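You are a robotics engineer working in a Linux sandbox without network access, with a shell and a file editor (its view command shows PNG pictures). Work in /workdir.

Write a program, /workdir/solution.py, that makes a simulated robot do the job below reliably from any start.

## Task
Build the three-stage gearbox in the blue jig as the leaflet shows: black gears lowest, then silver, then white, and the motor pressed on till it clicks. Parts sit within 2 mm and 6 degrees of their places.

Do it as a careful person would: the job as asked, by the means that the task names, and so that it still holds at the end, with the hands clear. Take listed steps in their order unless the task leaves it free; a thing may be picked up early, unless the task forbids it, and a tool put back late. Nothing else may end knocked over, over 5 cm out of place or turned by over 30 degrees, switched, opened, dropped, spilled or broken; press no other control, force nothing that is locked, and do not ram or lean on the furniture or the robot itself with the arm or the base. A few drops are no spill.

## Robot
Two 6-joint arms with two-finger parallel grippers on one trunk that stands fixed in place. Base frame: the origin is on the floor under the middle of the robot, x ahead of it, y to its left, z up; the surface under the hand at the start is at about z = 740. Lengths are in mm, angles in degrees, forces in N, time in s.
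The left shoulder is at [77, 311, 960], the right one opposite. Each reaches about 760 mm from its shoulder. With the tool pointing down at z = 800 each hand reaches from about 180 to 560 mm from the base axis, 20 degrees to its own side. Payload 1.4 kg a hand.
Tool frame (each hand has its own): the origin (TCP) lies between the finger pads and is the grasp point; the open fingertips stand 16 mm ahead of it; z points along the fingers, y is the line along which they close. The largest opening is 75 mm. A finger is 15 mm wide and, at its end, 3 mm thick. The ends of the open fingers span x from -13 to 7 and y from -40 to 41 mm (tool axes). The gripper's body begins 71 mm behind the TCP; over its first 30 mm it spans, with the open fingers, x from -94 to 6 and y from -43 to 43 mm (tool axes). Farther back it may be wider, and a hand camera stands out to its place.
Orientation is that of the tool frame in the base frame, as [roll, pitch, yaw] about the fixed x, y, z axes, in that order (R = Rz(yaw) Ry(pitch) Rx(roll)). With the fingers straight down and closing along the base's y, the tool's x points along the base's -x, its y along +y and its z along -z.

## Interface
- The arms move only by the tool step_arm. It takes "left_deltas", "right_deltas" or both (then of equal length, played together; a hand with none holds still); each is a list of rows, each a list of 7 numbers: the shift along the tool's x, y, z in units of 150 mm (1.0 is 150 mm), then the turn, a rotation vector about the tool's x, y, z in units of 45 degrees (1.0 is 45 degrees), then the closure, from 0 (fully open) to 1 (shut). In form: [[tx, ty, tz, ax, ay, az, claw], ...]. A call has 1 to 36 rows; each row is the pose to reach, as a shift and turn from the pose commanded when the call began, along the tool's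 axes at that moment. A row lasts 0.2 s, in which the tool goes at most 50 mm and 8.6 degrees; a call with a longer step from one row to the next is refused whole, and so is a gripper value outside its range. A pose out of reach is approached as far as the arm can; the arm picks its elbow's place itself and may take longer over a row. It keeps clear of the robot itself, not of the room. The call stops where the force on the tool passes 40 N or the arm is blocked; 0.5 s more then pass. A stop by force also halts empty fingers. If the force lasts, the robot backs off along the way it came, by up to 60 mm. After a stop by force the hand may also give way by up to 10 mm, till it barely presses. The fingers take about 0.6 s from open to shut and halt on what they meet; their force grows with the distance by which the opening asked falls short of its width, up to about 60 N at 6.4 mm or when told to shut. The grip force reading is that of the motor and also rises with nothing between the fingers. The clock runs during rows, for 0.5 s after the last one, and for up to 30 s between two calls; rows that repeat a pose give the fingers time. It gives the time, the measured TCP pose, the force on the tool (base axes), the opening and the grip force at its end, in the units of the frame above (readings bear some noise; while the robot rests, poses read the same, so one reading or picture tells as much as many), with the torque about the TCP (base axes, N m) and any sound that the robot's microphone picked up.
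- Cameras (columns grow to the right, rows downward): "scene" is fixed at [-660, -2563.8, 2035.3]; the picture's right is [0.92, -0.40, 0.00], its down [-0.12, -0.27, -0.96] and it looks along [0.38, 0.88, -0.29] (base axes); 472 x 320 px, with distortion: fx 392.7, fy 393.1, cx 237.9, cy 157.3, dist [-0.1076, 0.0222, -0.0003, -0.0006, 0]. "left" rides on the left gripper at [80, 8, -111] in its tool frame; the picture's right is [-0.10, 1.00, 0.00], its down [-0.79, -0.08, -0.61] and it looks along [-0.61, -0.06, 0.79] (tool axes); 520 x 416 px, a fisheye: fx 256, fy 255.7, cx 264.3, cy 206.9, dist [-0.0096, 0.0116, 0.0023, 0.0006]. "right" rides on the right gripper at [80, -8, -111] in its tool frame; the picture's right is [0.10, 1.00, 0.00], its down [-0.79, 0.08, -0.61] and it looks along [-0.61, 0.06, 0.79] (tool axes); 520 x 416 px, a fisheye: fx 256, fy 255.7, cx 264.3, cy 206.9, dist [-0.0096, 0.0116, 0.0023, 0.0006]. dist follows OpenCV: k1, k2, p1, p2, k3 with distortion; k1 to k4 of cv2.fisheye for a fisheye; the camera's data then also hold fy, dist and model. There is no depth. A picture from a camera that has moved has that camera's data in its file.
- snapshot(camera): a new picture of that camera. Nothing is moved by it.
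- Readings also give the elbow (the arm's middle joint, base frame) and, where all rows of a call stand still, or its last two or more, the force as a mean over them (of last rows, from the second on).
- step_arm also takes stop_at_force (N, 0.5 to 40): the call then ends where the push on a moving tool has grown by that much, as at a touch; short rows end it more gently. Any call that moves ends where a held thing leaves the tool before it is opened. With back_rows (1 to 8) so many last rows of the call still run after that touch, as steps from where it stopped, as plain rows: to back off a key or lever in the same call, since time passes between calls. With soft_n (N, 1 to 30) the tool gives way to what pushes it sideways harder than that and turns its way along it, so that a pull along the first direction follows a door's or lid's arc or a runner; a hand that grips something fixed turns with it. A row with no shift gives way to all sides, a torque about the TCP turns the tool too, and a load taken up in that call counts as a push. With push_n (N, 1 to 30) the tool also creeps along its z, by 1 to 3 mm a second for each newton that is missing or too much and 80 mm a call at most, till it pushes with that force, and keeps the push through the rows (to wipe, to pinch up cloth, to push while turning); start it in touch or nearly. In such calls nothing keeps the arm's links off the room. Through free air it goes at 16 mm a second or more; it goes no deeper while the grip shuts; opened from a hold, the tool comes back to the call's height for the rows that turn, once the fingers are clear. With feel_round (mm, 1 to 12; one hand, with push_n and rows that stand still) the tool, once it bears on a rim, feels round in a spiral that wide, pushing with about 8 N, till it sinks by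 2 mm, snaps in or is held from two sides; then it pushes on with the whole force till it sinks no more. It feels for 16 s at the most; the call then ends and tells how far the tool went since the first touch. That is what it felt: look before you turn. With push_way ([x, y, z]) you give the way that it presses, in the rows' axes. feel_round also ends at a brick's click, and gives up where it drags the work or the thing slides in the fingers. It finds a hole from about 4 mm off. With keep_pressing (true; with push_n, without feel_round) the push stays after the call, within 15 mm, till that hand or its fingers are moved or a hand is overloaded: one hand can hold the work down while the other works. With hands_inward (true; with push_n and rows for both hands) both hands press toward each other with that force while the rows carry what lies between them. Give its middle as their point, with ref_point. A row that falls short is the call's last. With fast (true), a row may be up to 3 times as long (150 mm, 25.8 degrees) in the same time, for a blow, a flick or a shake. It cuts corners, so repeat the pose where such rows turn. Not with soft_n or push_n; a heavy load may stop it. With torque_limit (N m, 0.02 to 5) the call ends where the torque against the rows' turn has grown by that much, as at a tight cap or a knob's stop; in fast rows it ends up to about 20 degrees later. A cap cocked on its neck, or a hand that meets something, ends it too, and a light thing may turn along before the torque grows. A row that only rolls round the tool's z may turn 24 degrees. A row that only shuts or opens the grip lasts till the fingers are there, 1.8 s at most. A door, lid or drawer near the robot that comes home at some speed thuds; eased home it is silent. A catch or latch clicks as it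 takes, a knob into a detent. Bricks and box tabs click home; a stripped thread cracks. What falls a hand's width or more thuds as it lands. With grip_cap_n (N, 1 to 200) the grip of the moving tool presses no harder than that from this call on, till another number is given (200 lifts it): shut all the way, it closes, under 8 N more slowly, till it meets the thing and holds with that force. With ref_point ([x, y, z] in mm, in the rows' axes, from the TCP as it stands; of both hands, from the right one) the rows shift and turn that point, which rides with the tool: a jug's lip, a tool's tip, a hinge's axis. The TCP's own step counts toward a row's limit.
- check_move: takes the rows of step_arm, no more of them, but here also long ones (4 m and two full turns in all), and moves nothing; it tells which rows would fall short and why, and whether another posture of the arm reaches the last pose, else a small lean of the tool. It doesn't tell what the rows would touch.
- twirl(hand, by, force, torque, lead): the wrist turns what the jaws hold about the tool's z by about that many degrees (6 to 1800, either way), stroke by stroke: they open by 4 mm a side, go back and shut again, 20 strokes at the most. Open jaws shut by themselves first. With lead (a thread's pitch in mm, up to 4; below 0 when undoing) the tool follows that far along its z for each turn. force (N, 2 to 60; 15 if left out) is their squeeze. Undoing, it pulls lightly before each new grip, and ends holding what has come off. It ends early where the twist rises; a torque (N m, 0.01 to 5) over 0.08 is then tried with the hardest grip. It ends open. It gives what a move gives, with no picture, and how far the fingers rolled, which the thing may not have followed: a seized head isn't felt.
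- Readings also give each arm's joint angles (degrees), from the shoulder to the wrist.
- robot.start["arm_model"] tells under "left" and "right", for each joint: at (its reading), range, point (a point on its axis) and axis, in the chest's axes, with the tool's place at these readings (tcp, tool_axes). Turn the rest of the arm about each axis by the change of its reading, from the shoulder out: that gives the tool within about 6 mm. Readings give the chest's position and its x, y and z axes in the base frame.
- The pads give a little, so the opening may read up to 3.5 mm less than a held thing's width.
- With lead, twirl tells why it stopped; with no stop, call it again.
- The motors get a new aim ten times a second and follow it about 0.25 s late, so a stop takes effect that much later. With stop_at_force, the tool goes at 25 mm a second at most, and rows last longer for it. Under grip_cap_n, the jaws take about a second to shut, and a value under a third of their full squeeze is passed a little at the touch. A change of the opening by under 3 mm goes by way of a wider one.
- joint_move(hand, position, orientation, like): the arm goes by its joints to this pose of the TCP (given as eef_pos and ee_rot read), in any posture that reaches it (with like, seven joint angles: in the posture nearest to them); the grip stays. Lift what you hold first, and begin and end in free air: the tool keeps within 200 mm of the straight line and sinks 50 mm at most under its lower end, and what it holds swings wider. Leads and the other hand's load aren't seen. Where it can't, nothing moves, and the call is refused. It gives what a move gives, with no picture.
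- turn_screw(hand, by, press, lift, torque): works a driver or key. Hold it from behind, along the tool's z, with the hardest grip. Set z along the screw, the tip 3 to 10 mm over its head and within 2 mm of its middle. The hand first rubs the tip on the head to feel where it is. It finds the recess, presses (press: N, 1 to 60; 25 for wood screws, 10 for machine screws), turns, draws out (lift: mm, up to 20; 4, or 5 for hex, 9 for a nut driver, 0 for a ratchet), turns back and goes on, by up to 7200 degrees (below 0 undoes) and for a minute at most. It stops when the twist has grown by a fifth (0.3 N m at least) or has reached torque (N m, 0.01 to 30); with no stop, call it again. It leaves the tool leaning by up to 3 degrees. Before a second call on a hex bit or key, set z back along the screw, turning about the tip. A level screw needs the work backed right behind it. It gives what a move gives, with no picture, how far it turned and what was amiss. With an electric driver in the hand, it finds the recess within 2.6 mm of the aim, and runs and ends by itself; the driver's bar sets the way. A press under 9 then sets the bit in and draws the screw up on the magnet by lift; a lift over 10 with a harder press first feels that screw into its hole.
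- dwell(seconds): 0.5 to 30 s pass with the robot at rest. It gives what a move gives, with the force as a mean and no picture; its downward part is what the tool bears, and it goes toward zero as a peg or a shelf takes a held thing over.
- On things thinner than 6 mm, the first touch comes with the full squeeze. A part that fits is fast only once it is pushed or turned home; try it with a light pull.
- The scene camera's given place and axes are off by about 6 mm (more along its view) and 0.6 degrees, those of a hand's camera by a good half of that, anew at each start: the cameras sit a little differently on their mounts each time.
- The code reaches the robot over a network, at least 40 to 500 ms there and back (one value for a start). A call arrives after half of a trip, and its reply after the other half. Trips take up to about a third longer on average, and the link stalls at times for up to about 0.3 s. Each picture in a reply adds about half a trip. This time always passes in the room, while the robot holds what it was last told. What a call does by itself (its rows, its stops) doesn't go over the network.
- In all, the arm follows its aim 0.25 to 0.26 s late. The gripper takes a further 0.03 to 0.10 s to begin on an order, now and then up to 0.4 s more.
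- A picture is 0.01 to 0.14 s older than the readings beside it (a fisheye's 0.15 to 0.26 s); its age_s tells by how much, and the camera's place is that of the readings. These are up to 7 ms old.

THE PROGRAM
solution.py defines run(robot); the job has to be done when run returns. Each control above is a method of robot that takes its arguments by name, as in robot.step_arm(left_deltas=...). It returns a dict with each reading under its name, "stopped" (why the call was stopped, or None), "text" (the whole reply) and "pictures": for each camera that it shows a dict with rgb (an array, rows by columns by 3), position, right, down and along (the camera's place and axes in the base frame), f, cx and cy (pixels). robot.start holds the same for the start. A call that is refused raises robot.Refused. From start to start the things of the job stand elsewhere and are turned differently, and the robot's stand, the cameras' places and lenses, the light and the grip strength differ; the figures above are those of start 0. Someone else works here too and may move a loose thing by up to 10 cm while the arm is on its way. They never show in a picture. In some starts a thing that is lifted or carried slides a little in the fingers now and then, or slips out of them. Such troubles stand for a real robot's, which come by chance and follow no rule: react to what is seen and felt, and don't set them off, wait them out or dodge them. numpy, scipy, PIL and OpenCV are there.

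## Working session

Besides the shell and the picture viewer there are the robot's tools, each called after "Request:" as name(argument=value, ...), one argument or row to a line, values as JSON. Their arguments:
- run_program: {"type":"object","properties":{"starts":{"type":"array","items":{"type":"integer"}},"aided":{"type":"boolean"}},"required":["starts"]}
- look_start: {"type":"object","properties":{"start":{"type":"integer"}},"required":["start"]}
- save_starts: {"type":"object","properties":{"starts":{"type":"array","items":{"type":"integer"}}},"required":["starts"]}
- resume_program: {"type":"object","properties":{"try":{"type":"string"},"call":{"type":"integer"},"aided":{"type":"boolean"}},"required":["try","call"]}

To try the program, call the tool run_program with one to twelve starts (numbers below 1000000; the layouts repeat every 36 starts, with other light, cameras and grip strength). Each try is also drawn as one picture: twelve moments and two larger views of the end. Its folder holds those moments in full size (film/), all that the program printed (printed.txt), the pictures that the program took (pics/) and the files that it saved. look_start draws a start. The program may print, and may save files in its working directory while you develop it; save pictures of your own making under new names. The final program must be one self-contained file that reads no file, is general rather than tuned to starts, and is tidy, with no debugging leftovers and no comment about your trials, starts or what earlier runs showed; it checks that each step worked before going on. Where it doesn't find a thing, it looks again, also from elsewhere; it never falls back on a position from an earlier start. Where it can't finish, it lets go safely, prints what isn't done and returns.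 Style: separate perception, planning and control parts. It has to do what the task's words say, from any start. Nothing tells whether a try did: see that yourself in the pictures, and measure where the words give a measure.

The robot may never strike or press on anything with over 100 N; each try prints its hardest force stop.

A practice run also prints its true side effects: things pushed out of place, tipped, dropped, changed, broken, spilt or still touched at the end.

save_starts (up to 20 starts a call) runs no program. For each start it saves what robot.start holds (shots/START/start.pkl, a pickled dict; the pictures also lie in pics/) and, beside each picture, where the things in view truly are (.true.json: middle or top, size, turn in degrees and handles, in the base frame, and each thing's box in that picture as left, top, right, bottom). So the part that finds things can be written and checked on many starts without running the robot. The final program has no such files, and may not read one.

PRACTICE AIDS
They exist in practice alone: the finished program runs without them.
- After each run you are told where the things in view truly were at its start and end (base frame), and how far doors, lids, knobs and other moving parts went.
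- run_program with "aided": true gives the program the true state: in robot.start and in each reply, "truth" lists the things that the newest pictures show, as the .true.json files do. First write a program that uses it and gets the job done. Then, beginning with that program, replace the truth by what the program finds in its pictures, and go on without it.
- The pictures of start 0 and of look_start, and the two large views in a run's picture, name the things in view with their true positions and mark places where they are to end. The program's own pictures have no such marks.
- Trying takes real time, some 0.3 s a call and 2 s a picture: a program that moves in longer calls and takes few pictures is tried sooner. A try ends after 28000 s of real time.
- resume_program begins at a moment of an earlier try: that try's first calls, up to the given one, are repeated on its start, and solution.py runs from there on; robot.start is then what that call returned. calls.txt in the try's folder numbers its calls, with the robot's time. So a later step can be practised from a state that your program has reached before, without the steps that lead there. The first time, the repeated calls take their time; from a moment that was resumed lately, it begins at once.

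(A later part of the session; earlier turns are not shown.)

```bash
cd /workdir; cat src/20_picture.py src/21_belief.py src/22_edges.py src/24_bench.py
```

```text
# ================================================================ perception

class Picture:
    """A picture of a hand camera, with the state of its arm."""

    def __init__(self, data, sensor, opening):
        self.rgb = data['rgb']
        self.focal = np.array([data['f'], data['fy']])
        self.centre = np.array([data['cx'], data['cy']])
        self.lens = np.r_[np.array(data['dist'])[3::-1], 1]
        self.sensor, self.q, self.play, self.opening = sensor, sensor.q, sensor.play, opening
        red, green, blue = cv2.split(np.float32(self.rgb))
        self.contrast = np.dstack([green - (red + blue) / 2, 0.6 * (blue - red), 0.117 * (red + green + blue)])
        self.place()

    @staticmethod
    def stated_pose(data):
        pose = shift(*data['position'])
        u, _, v = np.linalg.svd(np.array([data['right'], data['down'], data['along']]).T)
        pose[:3, :3] = u @ v
        return pose

    def place(self):
        """Takes the camera's pose from the arm's present calibration."""
        self.tool = self.sensor.tool(self.q, self.play)
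        self.pose = self.tool @ self.sensor.true_mount()
        self.eye = self.pose[:3, 3]

    def project(self, points):
        local = (points - self.eye) @ self.pose[:3, :3]
        radius = length(local[..., :2]) + 1e-9
        angle = np.arctan2(radius, local[..., 2])
        return self.centre + self.focal * local[..., :2] * (angle * np.polyval(self.lens, angle ** 2) / radius)[..., None]

    def rays(self, pixels):
        flat = (pixels - self.centre) / self.focal
        angle = radius = length(flat) + 1e-9
        for _ in range(4):
            angle = radius / np.polyval(self.lens, angle ** 2)
        return np.concatenate([flat * (np.sin(angle) / radius)[..., None], np.cos(angle)[..., None]], -1) @ self.pose[:3, :3].T

    def at_height(self, pixels, z):
        """The points at a height that the pixels show."""
        rays = self.rays(pixels)
        return self.eye + rays * ((z - self.eye[2]) / np.minimum(rays[..., 2], -1e-3))[..., None]

    def shows(self, points, margin=1.5):
        """Whether points lie in the picture and are not hidden by the hand."""
        pixels = self.project(points)
        inside = ((pixels > 3) & (pixels < np.array(self.rgb.shape[1::-1]) - 4)).all(1) & (length(pixels - self.centre) < 270)
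        to_tool = inverse(self.tool)
        eye = apply(to_tool, self.eye)
        return inside & (Gripper.hides(eye, apply(to_tool, points) - eye, self.opening, margin) > 1)

    def cast(self, thing, rays, shrink=0.0):
        """How far along each ray a thing is met, and on which of its pieces."""
        return thing.kind.shape.cast(apply(inverse(thing.pose), self.eye), rays @ thing.pose[:3, :3], shrink)

    def pixel_size(self, point):
        return length(point - self.eye) / self.focal[0]


class Belief:
    """A Kalman filter over the errors of the arms' calibrations and of the things' poses.

    Each member owns a block of the state and takes up its corrections through correct().
    """

    def __init__(self):
        self.blocks = {}
        self.covariance = np.zeros((0, 0))

    def reset(self, member, covariance):
        """Starts a member's block anew, unrelated to all others."""
        if member not in self.blocks:
            self.blocks[member] = len(self.covariance) + np.arange(len(covariance))
            self.covariance = np.pad(self.covariance, (0, len(covariance)))
        block = self.blocks[member]
        self.covariance[block] = self.covariance[:, block] = 0
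        self.covariance[np.ix_(block, block)] = covariance

    def drop(self, member):
        block = self.blocks.pop(member)
        self.covariance = np.delete(np.delete(self.covariance, block, 0), block, 1)
        self.blocks = {other: rows - len(block) * (rows[0] > block[0]) for other, rows in self.blocks.items()}

    def derive(self, member, rows, noise):
        """Replaces a member's block by a linear function of the state, plus noise."""
        block, shared = self.blocks[member], rows @ self.covariance
        self.covariance[block], self.covariance[:, block] = shared, shared.T
        self.covariance[np.ix_(block, block)] = shared @ rows.T + noise

    def fade(self, member, part, keep, variance):
        """Lets a part of a block decay toward its resting variance."""
        block = self.blocks[member][part]
        self.covariance[block] *= keep[:, None]
        self.covariance[:, block] *= keep
        self.covariance[block, block] += (1 - keep ** 2) * variance

    def rows(self, *terms):
        """A measurement's Jacobian, from (member, Jacobian on its block) pairs."""
        rows = np.zeros((len(terms[0][1]), len(self.covariance)))
        for member, jacobian in terms:
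            rows[:, self.blocks[member]] += jacobian
        return rows

    def spread(self, rows):
        return rows @ self.covariance @ rows.T

    def update(self, rows, residual, noise):
        shared = self.covariance @ rows.T
        gain = np.linalg.solve(rows @ shared + noise, shared.T).T
        self.covariance -= gain @ shared.T
        self.covariance = (self.covariance + self.covariance.T) / 2
        correction = gain @ residual
        for member, block in self.blocks.items():
            member.correct(correction[block])


class Sensor:
    """Where an arm's tool and camera truly are, given the angles that its motors read.

    A joint's true angle differs by an offset, a gain, its sag under the hand's weight, the play
    of its gears and a small drift that changes as the arm moves. The arm's foot and the
    camera's mount are a little out of place too. The errors nearly cancel in the position of
    the tool in the middle of the work space, where the arm was calibrated.
    """
    FOOT, MOUNT, JOINTS, PLAY, DRIFT = slice(0, 6), slice(6, 12), slice(12, 42), slice(30, 36), slice(36, 42)
    SPREAD = np.r_[[15] * 3, .3, .45, .01, 3, 2.5, 3.3, [.25] * 3, .35, .7, .5, 2.4, 1.5, 2.2, [.1] * 6,
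                   .01, .1, .15, .35, .3, .3, [.04] * 6, .06, .05, .04, .08, .06, .1]
    HALF_PLAY = np.array([.17, .04, .02, .04, .06, .12])
    USUAL = np.r_[0, 0, 0, .15, -.9, np.zeros(8), .75, -.1, 1, np.zeros(9), .08, -.1, .35, .65, 0,
                  -HALF_PLAY, np.zeros(6)]
    MID_POSTURE = np.array([0, 30, 70, 60, 0, 0])
    HAND_WEIGHT_AT = (-44, 0, -130)

    def __init__(self, chain, q, mount, belief):
        self.chain, self.mount, self.belief = chain, mount, belief
        self.values = self.USUAL.copy()
        self.mat_colour = 90 * np.array(MAT_COLOUR)
        self.q, self.play = q, np.zeros(6)
        belief.reset(self, np.diag(self.SPREAD ** 2))
        middle = shift(chain.base[0] + 320, chain.base[1], TABLE + 60) @ turn('y', 180)
        q = chain.solve(middle)
        belief.update(belief.rows((self, self.tool_jacobian(q, self.play, middle[:3, 3])[:3])),
                      (middle - self.tool(q, self.play))[:3, 3] + (0.3, 0.8, -1.5), np.diag([1.5, 2.5, 2.5]) ** 2)

    def correct(self, change):
        self.values += change

    def moved_to(self, q, play):
        travel = abs(q - self.q) + 3 * abs(play - self.play)
        keep = np.exp(-travel / 12 - length(travel) / 60)
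        self.belief.fade(self, self.DRIFT, keep, self.SPREAD[self.DRIFT] ** 2)
        self.values[self.DRIFT] *= keep
        self.q, self.play = q, play

    def terms(self, q, play):
        """The change of each true angle with each of the joints' error values."""
        lever = -self.chain.jacobian(q, apply(self.chain.tool(q), self.HAND_WEIGHT_AT))[2] / RAD / 100
        return np.hstack([np.diag(t) for t in (np.ones(6), (q - self.MID_POSTURE) / 50, lever, play, np.ones(6))])

    def foot(self):
        return nudged(shift(*self.chain.base), self.values[self.FOOT]) @ shift(*-self.chain.base)

    def true_mount(self):
        return nudged(self.mount, self.values[self.MOUNT])

    def true_angles(self, q, play=np.zeros(6)):
        return q + self.terms(q, play) @ self.values[self.JOINTS]

    def tool(self, q, play):
        return self.foot() @ self.chain.tool(self.true_angles(q, play))

    def present_tool(self):
        return self.tool(self.q, self.play)

    def solve(self, tool, play=np.zeros(6)):
        """The motor angles that bring the tool truly to a pose."""
        q = true = self.chain.solve(inverse(self.foot()) @ tool)
        for _ in range(2):
            q = true - self.terms(q, play) @ self.values[self.JOINTS]
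        return q

    def tool_jacobian(self, q, play, point):
        """The tool's twist about a point with each error value."""
        terms, foot = self.terms(q, play), self.foot()
        joints = self.chain.jacobian(q + terms @ self.values[self.JOINTS], apply(inverse(foot), point))
        return np.hstack([carried(point - apply(foot, self.chain.base)), np.zeros((6, 6)), turned(foot) @ joints @ terms])

    def camera_jacobian(self, picture, point):
        """The camera's twist about a point with each error value."""
        jacobian = self.tool_jacobian(picture.q, picture.play, point)
        jacobian[:, self.MOUNT] = carried(point - picture.eye) @ turned(picture.tool)
        return jacobian


EDGE_BIAS = 0.15


def visible_edges(picture, thing, others):
    """Points on a thing's edges that the picture shows: their pixels, their normals there, and
    how far each moves along its normal with a twist of the thing."""
    shape = thing.kind.shape
    step = max(1.8 * picture.pixel_size(thing.pose[:3, 3]), shape.radius / 40)
    points, tangents = shape.outline(apply(inverse(thing.pose), picture.eye), step)
    points, tangents = apply(thing.pose, points), tangents @ thing.pose[:3, :3].T
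    seen = picture.shows(points)
    for other in others:
        seen &= picture.cast(other, points - picture.eye, 0.3)[0] > 1
    points, tangents = points[seen], tangents[seen]
    pixels = picture.project(points)
    slopes = picture.project(points[:, None] + 0.1 * np.eye(3)) - pixels[:, None]
    along = np.einsum('ni,nij->nj', tangents, slopes)
    normals = along[:, ::-1] * (1, -1) / (length(along)[:, None] + 1e-9)
    motion = np.einsum('nij,nj->ni', slopes, normals) * 10
    return pixels, normals, np.c_[motion, np.cross(points - thing.pose[:3, 3], motion) * RAD]


def nearest_edges(picture, pixels, normals, spread):
    """The offset along each normal of the best edge within about spread pixels, and its strength."""
    offsets = np.arange(-2.5 * spread - 2, 2.5 * spread + 2.01, 0.5)
    line = pixels[:, None] + offsets[:, None] * normals[:, None]
    beside = normals[:, None, ::-1] * (1, -1)
    profile = sum(cv2.remap(picture.contrast, (line + k * beside).astype(np.float32), None, cv2.INTER_CUBIC,
                            borderMode=cv2.BORDER_REPLICATE) for k in (-1, 0, 1))
    slope = length(profile[:, 4:] - profile[:, :-4]) / 6
    before, middle, after = slope[:, :-2], slope[:, 1:-1], slope[:, 2:]
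    score = middle * ((middle >= before) & (middle > after)) * np.exp(-0.5 * (offsets[3:-3] / spread) ** 2)
    best = np.arange(len(pixels)), score.argmax(1)
    fraction = (before[best] - after[best]) / (2 * (before[best] - 2 * middle[best] + after[best]) - 1e-9)
    return offsets[3:-3][best[1]] + 0.5 * np.clip(fraction, -1, 1), middle[best] * (score[best] > 0)


def coarse_twist(picture, thing, others, prior):
    """The likely twist that shifts the thing's outline onto the picture's strongest edges."""
    middle = apply(thing.pose, thing.kind.shape.middle)
    slopes = (picture.project(middle + np.eye(3)) - picture.project(middle)).T @ carried(middle - thing.pose[:3, 3])[:3]
    spread = slopes @ prior @ slopes.T + np.eye(2)
    reach = int(min(3 * np.sqrt(spread.diagonal().max()), 40))
    pixels, normals, _ = visible_edges(picture, thing, others)
    if reach < 5 or len(pixels) < 8:
        return np.zeros(6)
    every = len(pixels) // 150 + 1
    pixels, normals = pixels[::every], normals[::every].astype(np.float32)
    shifts = np.mgrid[-reach:reach + 1, -reach:reach + 1].reshape(2, -1).T
    where = (pixels + shifts[:, None]).astype(np.float32)
    smooth = cv2.GaussianBlur(picture.contrast, (0, 0), 0.8)
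    slope = sum(cv2.remap(cv2.Sobel(smooth, -1, 1 - k, k), where, None, cv2.INTER_NEAREST) * normals[:, k, None] for k in (0, 1))
    score = np.sqrt(np.minimum(length(slope), 100)).mean(1) * (1 - 0.012 * (shifts @ inverse(spread) * shifts).sum(1))
    return prior @ slopes.T @ inverse(spread) @ shifts[score.argmax()]


@dataclass
class Fit:
    """What a picture tells of a thing's twist, relative to the camera, from its expected pose.
    Its support is the share of the count points on its outline that lie on edges."""
    LEAST_SUPPORT = 0.45
    pose: np.ndarray
    measured: np.ndarray = None
    noise: np.ndarray = None
    support: float = 0.0
    count: int = 0
    surprise: float = np.inf

    @property
    def good(self):
        return self.support > self.LEAST_SUPPORT and self.surprise < 40


def fit_edges(picture, thing, prior, others=()):
    """Fits a thing's outline to a picture; prior is the covariance of its twist."""
    twist = coarse_twist(picture, thing, others, prior)
    prior_weight = inverse(prior)
    for spread in (3, 2, 1.5, 1.2, 1, 1):
        pixels, normals, jacobian = visible_edges(picture, Thing(thing.kind, nudged(thing.pose, twist)), others)
        if len(pixels) < 12:
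            return Fit(thing.pose)
        spread = min(spread, 1 + 2 * np.sqrt((jacobian @ prior * jacobian).sum(1).mean()))
        offsets, strength = nearest_edges(picture, pixels, normals, spread)
        wanted = offsets + jacobian @ twist
        for _ in range(3):
            miss = wanted - jacobian @ twist
            weight = np.minimum(strength / 6, 1) / (1 + (miss / (0.45 * spread)) ** 2) / 0.6 ** 2
            information, pull = jacobian.T * weight @ jacobian, jacobian.T * weight @ wanted
            twist = np.linalg.solve(information + prior_weight, pull)
    pose = nudged(thing.pose, twist)
    ray = apply(pose, thing.kind.shape.middle) - picture.eye
    bias = np.diag([.12 ** 2] * 3 + [(8 / thing.kind.shape.radius) ** 2] * 3)
    bias[:3, :3] += np.outer(ray, ray) * (EDGE_BIAS / thing.kind.shape.radius) ** 2
    noise = inverse(information + 1e-5 * np.eye(6))
    measured = noise @ (pull + 1e-5 * twist)
    return Fit(pose, measured, noise + bias, np.mean((abs(miss) < 0.8) * np.minimum(strength / 3, 1)), len(pixels),
               measured @ np.linalg.solve(prior + noise + bias, measured))


def ear_yaw(picture, thing, others):
    """The turn about its axis that lays a housing part's ears on the picture's edges."""
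    def support(yaw):
        pixels, normals, jacobian = visible_edges(picture, Thing(thing.kind, thing.pose @ turn('z', yaw)), others)
        ear = abs(jacobian[:, 3:] @ thing.pose[:3, 2]) > 1e-3
        if not ear.any():
            return 0
        offsets, strength = nearest_edges(picture, pixels[ear], normals[ear], 1.2)
        return np.sum(np.exp(-(offsets / 1.5) ** 2) * np.sqrt(np.minimum(strength / 8, 1)) - 0.4)

    return max(range(-90, 90, 3), key=support)


def pin_yaw(picture, disc):
    """The turn about its axis that lays a disc's three pins on the picture's small spots."""
    level = np.log(picture.rgb.mean(2) + 15)
    size = int(3.2 / picture.pixel_size(disc.middle())) * 2 + 3
    spots = cv2.morphologyEx(level, cv2.MORPH_TOPHAT, cv2.getStructuringElement(cv2.MORPH_ELLIPSE, (size, size)))
    spots += cv2.morphologyEx(level, cv2.MORPH_BLACKHAT, cv2.getStructuringElement(cv2.MORPH_ELLIPSE, (size, size)))
    heights = disc.kind.shape.height - np.array([0, 1, 2, 4, 6])
    yaws = np.arange(-60, 300, 3)
    points = np.einsum('aij,hj->ahi', (disc.pose @ turn('z', yaws))[:, :3], np.array([(PIN_CIRCLE, 0, z, 1) for z in heights]))
    strength = cv2.remap(cv2.GaussianBlur(spots, (0, 0), 0.7), np.float32(picture.project(points)), None, cv2.INTER_LINEAR)
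    return yaws[np.sqrt(strength).mean(1).reshape(3, -1).sum(0).argmax()]


class Table:
    """The outline of the mat, as far as it has been seen."""

    def __init__(self):
        self.corners = np.zeros((0, 2))

    def widen(self, points):
        points = np.float32(np.vstack([self.corners, points]))
        if len(points):
            self.corners = cv2.approxPolyDP(cv2.convexHull(points), 2, True)[:, 0]

    def margin(self, points):
        """How far points lie within the outline."""
        sides = np.roll(self.corners, -1, 0) - self.corners
        margins = [(points[..., :2] - corner) @ (side[::-1] * (-1, 1) / length(side)) for corner, side in zip(self.corners, sides)]
        return np.min(margins + [np.full(points.shape[:-1], np.inf)], 0)


class Bench:
    """The things that are known, kept up to date together with the arms' calibrations. A mirage
    is a part that was seen from afar but is not there."""
    UPRIGHT, TILTED, ASKEW = np.array([[6, 6, .3, .3, .3, 12], [6, 6, 1, 3, 3, 15], [6, 6, 3, 10, 10, 15]])
    LOOSE, SLID = np.array([[2, 2, 3.5, 3, 3, 3], [1, 1, 3, 6, 6, 1]])
    SLACK = np.diag([.2 ** 2] * 3 + [.05 ** 2] * 3)

    def __init__(self):
        self.belief = Belief()
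        self.things, self.mirages = [], []
        self.table = Table()

    def add(self, thing, spread):
        self.things.append(thing)
        self.belief.reset(thing, np.diag(np.square(spread)))
        return thing

    def forget(self, thing):
        self.things.remove(thing)
        self.belief.drop(thing)

    def loosen(self, thing, spread):
        """Allows for a thing's having moved by about that twist."""
        self.belief.derive(thing, self.belief.rows((thing, np.eye(6))), np.diag(np.square(spread)))

    def lacks(self, kind):
        return sum(thing.kind is kind for thing in self.things) < kind.count

    def loose_parts(self):
        return [thing for thing in self.things if thing.kind in PARTS and not thing.fitted and not thing.holder]

    def hiders(self, picture, thing):
        """The things that may stand between a camera and a thing."""
        way = thing.middle() - picture.eye

        def aside(other):
            to = other.middle() - picture.eye
            return length(to - way * np.clip(to @ way / (way @ way), 0, 1)) - other.kind.shape.extent

        return [other for other in self.things if other is not thing and aside(other) < thing.kind.shape.extent]

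    def fits_in(self, thing):
        """Whether a thing would lie on the table, and not inside another one."""
        points = apply(thing.pose, np.vstack([thing.kind.shape.rims, thing.kind.shape.middle]))
        near = [other for other in self.things if other.kind in PARTS + [JIG] and
                length(other.middle() - thing.middle()) < other.kind.shape.extent + thing.kind.shape.extent]
        return self.table.margin(thing.middle()) > 0.7 * min(thing.kind.shape.radius, 30) and all(
            other.kind.shape.distance(apply(inverse(other.pose), points)).min() > -4 for other in near)

    def doubts(self, thing):
        return any(other.kind is thing.kind and length(other.middle() - thing.middle()) < 20 for other in self.mirages)

    def floor(self, point):
        """The height of the flat surface under a point."""
        heights = [TABLE]
        for thing in self.things:
            if thing.kind in (JIG, KIT_PLATE, TRAY):
                base = next(piece for piece in thing.kind.shape.pieces if isinstance(piece, Box))
                if base.distance(apply(inverse(thing.pose), point) * (1, 1, 0)) <= 0:
                    heights.append(TABLE + base.top)
        return max(heights)

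    def footing(self, part, spread):
        """The spread of a resting part's pose, widened where there is a step in the floor under it."""
        step = np.ptp([self.floor(part.middle() + way) for way in 12 * turn('z', range(0, 360, 60))[:, :3, 0]])
        return np.maximum(spread, step * np.array([0, 0, .6, .3, .3, 0]))

    def seen_from(self, picture, thing):
        """The rows that give a thing's twist relative to a camera."""
        origin = thing.pose[:3, 3]
        return self.belief.rows(*thing.terms(origin), (picture.sensor, -picture.sensor.camera_jacobian(picture, origin)))

    def fit(self, picture, thing, spread=np.zeros(6)):
        """Fits a thing to a picture, allowing it a further spread, and learns nothing from it."""
        picture.place()
        prior = self.belief.spread(self.seen_from(picture, thing)) + self.SLACK + np.diag(np.square(spread))
        return fit_edges(picture, thing, prior, self.hiders(picture, thing))

    def misplacement(self, picture, part):
        """Fits a part to a picture loosely. Returns the fit, and how far it has the part's ears,
        or else its middle, from where they should be, across the line of sight."""
        fit = self.fit(picture, part, self.LOOSE)
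        marks = [(side * EAR * (part.kind.period == 180), 0, part.kind.shape.height - DOWEL_LENGTH) for side in (-1, 1)]
        rays = apply(part.pose, marks) - picture.eye
        return fit, (length(np.cross(apply(fit.pose, marks) - picture.eye, rays)) / length(rays)).max()

    def follow_grip(self, picture, part):
        """Learns from a picture how a held part lies. It is taken to have slid only if its edges clearly say so."""
        self.allow_slide(part, 0.4)
        held, slid = self.fit(picture, part), self.fit(picture, part, self.SLID)
        if slid.support > max(held.support * held.good + 0.1, Fit.LEAST_SUPPORT + 0.8 / np.sqrt(slid.count + 1)):
            self.allow_slide(part, 3)
        self.observe(picture, part)

    def observe(self, picture, thing):
        """Fits a thing to a picture and, if it is there, learns from that."""
        fit = self.fit(picture, thing)
        if fit.good:
            self.belief.update(self.seen_from(picture, thing), fit.measured, fit.noise)
            picture.place()
        return fit.good

    def see_fingers(self, pictures):
        """Learns the camera's mount from the open fingers, which stand out in the median of many pictures."""
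        picture, sensor = copy.copy(pictures[-1]), pictures[-1].sensor
        picture.contrast, picture.opening = np.median([other.contrast for other in pictures], 0), 10 * Gripper.WIDEST
        picture.place()
        origin = picture.tool[:3, 3]
        jacobian = sensor.tool_jacobian(picture.q, picture.play, origin) - sensor.camera_jacobian(picture, origin)
        rows = self.belief.rows((sensor, jacobian))
        fit = fit_edges(picture, Thing(Kind('fingers', Fingertips(), 0), picture.tool), self.belief.spread(rows) + self.SLACK)
        if fit.good:
            self.belief.update(rows, fit.measured, fit.noise)

    def take(self, thing, sensor):
        """The fingers have closed on a thing: they centre it and square its axis to their pads."""
        tool, origin = sensor.present_tool(), thing.pose[:3, 3]
        rows = self.belief.rows(*thing.terms(origin), (sensor, -sensor.tool_jacobian(sensor.q, sensor.play, origin)))
        rows = turned(tool).T @ rows
        rows[[1, 3, 5]] = 0
        place = inverse(tool) @ thing.pose
        axis = place[:3, 2]
        place = nudged(place, np.r_[0, -place[1, 3], 0, np.cross(axis, axis * (1, 0, 1)) / RAD])
        thing.place, thing.holder, thing.fitted = place, sensor, False
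        level = np.cross((0, 1, 0), tool[2, :3])
        noise = np.diag([.15, .15, .15, .5, 1, .5]) ** 2
        noise[:3, :3] += 2 ** 2 * np.outer(level, level)
        noise[3:, 3:] += 4 ** 2 * np.outer(axis, axis)
        self.belief.derive(thing, rows, noise)

    def allow_slide(self, part, distance):
        """Allows for a held part's having slid up or down by about a distance, and swung about the pads."""
        up = part.holder.present_tool()[2, :3]
        noise = np.diag([.3, .05, .3, .15, 3, .15]) ** 2
        noise[:3, :3] += np.outer(up, up)
        self.belief.derive(part, self.belief.rows((part, np.eye(6))), noise * distance ** 2)

    def touch_floor(self, part, sensor):
        """The fingertips rest on the floor on which a part stands."""
        corner = Gripper.lowest(sensor.present_tool())
        rows = self.belief.rows(*part.terms(part.pose[:3, 3]), (sensor, -sensor.tool_jacobian(sensor.q, sensor.play, corner)))
        self.belief.update(rows[2:3], np.clip([corner[2] - part.pose[2, 3]], -5, 5), np.eye(1) * 0.3 ** 2)

    def touch(self, part, base, height):
        """A held part has come to rest near a height, which rises and falls with that of its base."""
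        origin = part.pose[:3, 3]
        rows = self.belief.rows(*part.terms(origin)) - self.belief.rows(*base.terms(origin))
        if abs(height - origin[2]) < 3:
            self.belief.update(rows[2:3], np.array([height - origin[2]]), np.eye(1) * 0.6 ** 2)

    def put(self, thing, base, offset, spread):
        """A thing lies at an offset from another one, give or take the spread."""
        thing.place, thing.holder, thing.fitted = base.pose @ offset, None, True
        self.belief.derive(thing, self.belief.rows(*base.terms(thing.place[:3, 3])), np.diag(np.square(spread)))
```

```bash
cd /workdir; cat src/30_space.py src/31_planner.py
```

```text
# ================================================================ planning

SIGHT_LINE = np.linspace((70, 0, -92, 4), (22, 0, 0, 8), 8)


@functools.lru_cache(None)
def hand_balls(opening):
    """The hand as balls in the tool frame: rows of x, y, z and radius."""
    balls = []
    for z in (15.5, 12.5, 9, 5, 0, -6, -13, -21, -30, -40):
        far, thick = max(-3 - 1.2 * (Gripper.TIP - z), -66), 3 + 0.42 * (Gripper.TIP - z)
        radius = min(0.5 + 0.15 * (Gripper.TIP - z), thick / 2)
        for x in np.linspace(far + radius, 7 - radius, int((7 - far) / (2.5 + 1.3 * radius)) + 2):
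            for y in {radius, thick - radius}:
                balls += [(x, side * (opening / 2 + y), z, radius) for side in (-1, 1)]
    half = max(45, opening / 2 + 42)
    balls += [(x, y, z, 14) for x in (-85, -60, -35, -8) for y in np.linspace(14 - half, half - 14, 6) for z in (-54, -80)]
    balls += [(-44, 0, z, 42) for z in (-110, -140, -170)]
    return np.array(balls + [(82, y, -115, 16) for y in (-8, 8)] + [(x, 0, -125, 14) for x in (15, 40, 60)])


def arm_balls(chain, q):
    """The links from the shoulder to the wrist as balls in the base frame, for many postures."""
    frames = chain.frames(q)
    joints = [f[..., :3, 3] for f in frames[1:5]]
    centres = [a + (b - a) * t for a, b in zip(joints, joints[1:]) for t in (0, .25, .5, .75)] + [joints[-1]]
    centres = np.stack(centres, -2)
    return np.concatenate([centres, np.full(centres.shape[:-1] + (1,), 48.0)], -1)


def placed(balls, poses):
    """Balls moved by each of many poses."""
    centres = balls[:, :3] @ poses[:, :3, :3].transpose(0, 2, 1) + poses[:, None, :3, 3]
    return np.concatenate([centres, np.broadcast_to(balls[:, 3:], centres.shape[:2] + (1,))], -1)


def clearance(balls, things, limit=30.0):
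    """The least distance of each set of balls from the table and the things, up to a limit."""
    flat = balls.reshape(-1, 4)
    gap = np.minimum(flat[:, 2] - flat[:, 3] - TABLE, limit)
    low, high = flat[:, :3].min(0) - flat[:, 3].max() - limit, flat[:, :3].max(0) + flat[:, 3].max() + limit
    for thing in things:
        shape, pose = thing.kind.shape, thing.pose
        rims = apply(pose, shape.rims)
        if (rims.max(0) > low).all() and (rims.min(0) < high).all():
            outside = np.maximum(rims.min(0) - flat[:, :3], flat[:, :3] - rims.max(0))
            near = np.maximum(np.maximum(outside[:, 0], outside[:, 1]), outside[:, 2]) - flat[:, 3] < gap
            gap[near] = np.minimum(gap[near], shape.distance(apply(inverse(pose), flat[near, :3])) - flat[near, 3])
    return gap.reshape(balls.shape[:-1]).min(-1)


def hand_pose(chain, azimuth, radius, z, pitch, roll=0.0):
    """A tool pose in the arm's own polar terms; pitch leans the fingers outward."""
    return shift(*chain.base[:2]) @ turn('z', azimuth) @ shift(radius, 0, z) @ turn('y', 180 - pitch) @ turn('z', -roll)


def grasp_pose(angle, pitch, lowest):
    """The tool's pose in a part's frame: closing level across its axis, the fingertips reaching
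    down to lowest."""
    pitch = np.asarray(pitch, float)
    beside = 4.5 * np.clip(1 - pitch / 50, -1, 1)
    raised = 10 * np.sin(np.maximum(-pitch, 0) * RAD)
    return turn('z', angle) @ shift(-beside, 0, lowest + raised) @ turn('y', 180 - pitch) @ shift(*-Gripper.CORNER)


@dataclass
class Plan:
    """Which arm takes a part, and the tool's pose in the part's frame. With a relay the part is
    to be set down at that pose for a better grip; with a stroke it is only raked along by that shift."""
    cost: float
    arm: object
    grasp: np.ndarray
    relay: np.ndarray = None
    stroke: np.ndarray = None


class Planner:
    """Rates hand poses by reach, posture and clearance, and chooses grasps and routes by that."""
    ANGLES, PITCHES = np.arange(0, 360, 10), np.array([-24, -17, -10, 0, 8, 15, 22, 29, 36, 42, 47, 51, 62, 75, 90])
    PICK_GAP, RELEASE_GAP = 14, 8
    LAST_RESORT, OUT_OF_QUESTION = 100, 150

    def __init__(self, bench, arms):
        self.bench, self.arms = bench, arms
        self.grasps = {kind: grasp_pose(*np.meshgrid(self.ANGLES, self.PITCHES), kind.grip_height) for kind in PARTS}
        self.fouling = {kind: self.fouls(kind) for kind in PARTS}

    def fouls(self, kind):
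        """The cost of each grasp for coming near the part itself elsewhere than at the pads."""
        grasps = shift(z=TABLE + 100) @ self.grasps[kind]
        balls = placed(hand_balls(kind.width + 8), grasps.reshape(-1, 4, 4))
        gap = clearance(balls, [Thing(kind, shift(z=TABLE + 100))], 4).reshape(grasps.shape[:2])
        return np.where(gap > 1.5, (4 - gap) ** 2 / 2, np.inf)

    def obstacles(self, but=None):
        return [thing for thing in self.bench.things if thing is not but and not thing.holder] + [Thing(STAND, np.eye(4))]

    def posture_costs(self, tools, precise, only=None):
        """The cost of tool poses for each arm. Fitting a part wants a bent elbow and a steep view."""
        costs = []
        for arm in [only] if only else self.arms:
            foot = inverse(arm.sensor.foot())
            q, above = arm.chain.solve(foot @ tools), arm.chain.solve(foot @ shift(z=45) @ tools)
            margin = np.minimum(arm.chain.margin(q), arm.chain.margin(above))
            lean = 180 - tilt_of(tools)
            cost = (q[..., 4] / 30) ** 2 + (q[..., 5] / 65) ** 2 + (np.maximum(22 - margin, 0) / 5) ** 2
            cost += (np.maximum(lean - 38, 0) / 8) ** 2 + (np.maximum(30 - q[..., 2], 0) / 8) ** 2
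            cost += (np.arcsin(tools[..., 2, 1].clip(-1, 1)) / RAD / 12) ** 2
            if precise:
                cost += ((lean - 10) / 11) ** 2 + (np.maximum(48 - q[..., 2], 0) / 8) ** 2
            costs.append(np.where(margin > 4, cost, np.inf))
        return np.array(costs)

    def costs(self, tools, part, opening, precise=False, only=None):
        """The cost of tool poses for each arm, with the fingers that far open and the camera's view of them free."""
        costs = self.posture_costs(tools, precise, only)
        worth = costs.min(0) < min(costs.min() + 90, self.OUT_OF_QUESTION)
        crowding = np.full(worth.shape, np.inf)
        if worth.any():
            balls = placed(hand_balls(min(opening, Gripper.WIDEST)), tools[worth])
            gap = clearance(balls, self.obstacles(part), 2)
            wanted = np.clip(1.5 + 0.3 * (Gripper.TIP - hand_balls(0)[:, 2]), 0, 8)
            padded = placed(hand_balls(min(opening, Gripper.WIDEST)), shift(z=4) @ tools[worth])
            padded[..., 3] += wanted + 3
            hidden = clearance(placed(SIGHT_LINE, shift(z=10) @ tools[worth]), self.obstacles(part), 0)
            crowding[worth] = (clearance(padded, self.obstacles(part), 0) / 2.5) ** 2 + 6 * np.maximum(1 - gap, 0) ** 2 - hidden
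        return costs + crowding

    @staticmethod
    def best_turn(kind, costs):
        """For each grasp angle, the least cost over the turns that leave the part looking the same."""
        return np.min([np.roll(costs, -k, -1) for k in range(0, 36, int(kind.period) // 10 or 1)], 0)

    def plan(self, part, goal, relays=0, wary=False):
        """The best way to take a part to a goal pose; each relay so far makes another dearer.
        A wary plan rakes a small part nearer rather than take it at full stretch."""
        kind, grasps = part.kind, self.grasps[part.kind]
        pick = self.costs(part.pose @ grasps, part, kind.width + self.PICK_GAP) + self.fouling[kind]
        pick += np.array([length(part.pose[:3, 3] - arm.tool()[:3, 3]) > 120 for arm in self.arms])[:, None, None]
        fit = self.best_turn(kind, self.costs(shift(z=3) @ goal @ grasps, part, kind.width + self.RELEASE_GAP, True) + self.fouling[kind])
        plans = [self.cheapest(kind, pick + fit)]
        detour = (12 if kind in (SPINDLE, MOTOR) else 6) * (1 + 2 * relays)
        if plans[0].cost > pick.min() + fit.min() + detour:
            plans += self.relays(part, pick, fit, detour)
        if tilt_of(part.pose) > 10 and not min(plan.cost for plan in plans) < pick.min() + 40:
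            plans += self.hauls(part, pick, fit, 4 * detour)
        best = min(plans, key=lambda plan: plan.cost)
        if wary and kind in SMALL_PARTS and best.arm.chain.solve(part.pose @ best.grasp)[2] < Arm.LEAST_BEND:
            best.cost = self.OUT_OF_QUESTION - 1
        if not best.cost < self.LAST_RESORT:
            best = min([best] + [self.rake(part, arm) for arm in self.arms], key=lambda plan: plan.cost)
        if not best.cost < self.OUT_OF_QUESTION:
            raise Setback(f'no grasp reaches the {kind.name}')
        return best

    def cheapest(self, kind, costs, relay=None):
        arm, pitch, angle = np.unravel_index(costs.argmin(), costs.shape)
        return Plan(costs.min(), self.arms[arm], self.grasps[kind][pitch, angle], relay)

    def free_spots(self, part):
        """Places on the bare mat with room for a part."""
        spots = np.dstack(np.mgrid[260:680:40, -400:401:40]).reshape(-1, 2)
        balls = np.c_[spots, np.full(len(spots), TABLE + 10), np.zeros(len(spots))]
        room = np.min([other.kind.shape.distance(apply(inverse(other.pose), balls[:, :3] - (0, 0, 8)))
                       for other in self.obstacles(part)], 0)
        return spots[np.minimum(room, self.bench.table.margin(spots) - 30) > part.kind.shape.radius + 22]

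    def relays(self, part, pick, fit, detour):
        """Plans that set the part down where another grasp, or the other arm, can take over."""
        kind, grasps = part.kind, self.grasps[part.kind]
        rolled = (np.arange(36)[:, None] + np.arange(36)) % 36

        def plan_for(spot, there):
            there = there[..., rolled].transpose(2, 0, 1, 3)
            totals = (there + pick).min((1, 2, 3)) + (there + fit).min((1, 2, 3))
            yaw = totals.argmin()
            plan = self.cheapest(kind, there[yaw] + pick, spot @ turn('z', self.ANGLES[yaw]))
            plan.cost = totals[yaw] + detour
            return plan

        spots = [shift(*spot, TABLE) for spot in self.free_spots(part)]
        spots.sort(key=lambda spot: plan_for(spot, self.posture_costs(spot @ grasps, False)).cost)
        return [plan_for(spot, self.costs(spot @ grasps, part, kind.width + self.PICK_GAP)) for spot in spots[:6]]

    def hauls(self, part, pick, fit, detour):
        """Plans that take a toppled part, as it lies, to where it can be taken up better."""
        kind, grasps = part.kind, self.grasps[part.kind]
        lying = shift(*-part.middle()[:2], -self.bench.floor(part.middle()) + TABLE) @ part.pose

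        def plan_for(pose, there):
            plan = self.cheapest(kind, there + pick, pose)
            plan.cost += (there + fit).min() + detour
            return plan

        spots = sorted(self.free_spots(part), key=lambda spot: min(length(spot - arm.chain.base[:2]) for arm in self.arms))
        poses = [shift(*spot) @ turn('z', yaw) @ lying for spot in spots[:60:6] for yaw in self.ANGLES[::3]]
        poses.sort(key=lambda pose: plan_for(pose, self.posture_costs(pose @ grasps, False) + self.fouling[kind]).cost)
        return [plan_for(pose, self.costs(pose @ grasps, part, kind.width + self.PICK_GAP)) for pose in poses[:8]]

    def rake(self, part, arm):
        """The plan that hooks shut fingers over a part's top edge, to draw it nearer or onto its foot."""
        outward = part.middle() - arm.chain.base
        way = turn('z', heading(-part.pose[:3, 2] if tilt_of(part.pose) > 10 else -outward))[:3, 0]
        rims = apply(part.pose, part.kind.shape.rims)
        hook = rims[np.argmax(rims[:, 2] - 0.3 * rims @ way)] - 2 * way
        pitches, rolls = np.meshgrid(range(0, 76, 3), range(-90, 91, 15))
        tools = shift(*hook) @ turn('z', heading(outward)) @ turn('y', 180 - pitches) @ turn('z', rolls) @ shift(*-Gripper.CORNER)
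        costs = self.costs(tools, part, 0, only=arm)[0] + self.posture_costs(shift(*45 * way) @ tools, False, arm)[0] / 4
        best = np.unravel_index(costs.argmin(), costs.shape)
        return Plan(self.LAST_RESORT + costs[best] / 4, arm, inverse(part.pose) @ tools[best], stroke=45 * way)

    def best_pose(self, arm, part, poses, precise):
        """Of some poses for a held part, the one that suits its arm best."""
        costs = self.costs(poses @ inverse(part.place), part, part.kind.width + self.RELEASE_GAP, precise, arm)
        if not costs.min() < self.OUT_OF_QUESTION:
            raise Setback(f'the {part.kind.name} lies badly in the hand')
        return poses[costs.argmin()]

    def spare_pose(self, arm, part):
        """A place on the mat where a held part can be set down."""
        poses = shift(*self.free_spots(part).T, TABLE + 3)[:, None] @ turn('z', self.ANGLES[::2])
        poses = poses.reshape(-1, 4, 4)
        poses = poses[self.posture_costs(poses @ inverse(part.place), False, arm)[0].argsort()[:200]]
        return shift(z=-3) @ self.best_pose(arm, part, poses, False)

    def view(self, arm, point, distance, roll=0, pitch=10, off_axis=10):
        """A posture whose camera sees a point from a distance, at an angle off the tool's axis."""
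        for lean in range(pitch, pitch + 45, 5):
            tool = turn('z', heading(point - arm.chain.base)) @ turn('y', 180 - lean) @ turn('z', -roll)
            seen = arm.sensor.mount[:3, 3] + distance * turn('y', -off_axis)[:3, 2]
            tool = shift(*point) @ tool @ shift(*-seen)
            q = arm.chain.solve(tool)
            if arm.chain.margin(q) > 8 and tool[2, 3] > TABLE + 110 and self.gaps(arm, [q, q])[0].min() > 25:
                return q
        return None

    def gaps(self, arm, postures):
        """The clearance of an arm and its load along a joint path, and the tool's travel along it."""
        true = [arm.sensor.true_angles(q) for q in postures]
        path = np.vstack([np.linspace(a, b, int(3 * arm.rows_needed(a, b)) + 2) for a, b in zip(true, true[1:])])
        tools = arm.sensor.foot() @ arm.chain.tool(path)
        balls = [hand_balls(round(max(arm.opening, arm.asked_opening)))]
        for part in self.bench.things:
            if part.holder is arm.sensor:
                balls.append(np.pad(apply(part.place, part.kind.shape.rims[::2]), ((0, 0), (0, 1))))
        obstacles = self.obstacles()
        gaps = np.minimum(clearance(placed(np.vstack(balls), tools), obstacles), clearance(arm_balls(arm.chain, path), obstacles))
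        return gaps, np.r_[0, np.cumsum(length(np.diff(tools[:, :3, 3], axis=0)))]

    def route(self, arm, goal):
        """Joint waypoints to a posture that keep clear of everything; the ends may lie close to things."""
        ends = arm.chain.tool(np.array([arm.q, goal]))
        routes = [[]] + [[arm.chain.solve(arm.raised(end, ends[:, 2, 3].max() + lift - end[2, 3], back)) for end in ends]
                         for lift, back in ((0, 0), (30, 0), (60, 0), (100, 0), (60, 60), (140, 30), (120, 110), (200, 60))]
        options = []
        for waypoints in routes:
            waypoints = [q for q in waypoints if arm.chain.margin(q) > 6] + [goal]
            gaps, travel = self.gaps(arm, [arm.q] + waypoints)
            wanted = np.minimum(np.minimum(gaps[0] + 0.2 * travel, gaps[-1] + 0.2 * (travel[-1] - travel)) - 2, 26)
            options.append((np.max(wanted - gaps), waypoints))
            if options[-1][0] <= 0:
                break
        lack, waypoints = min(options, key=lambda option: option[0])
        if lack > 18:
            raise Setback('there is no clear way for the arm')
        return waypoints
```

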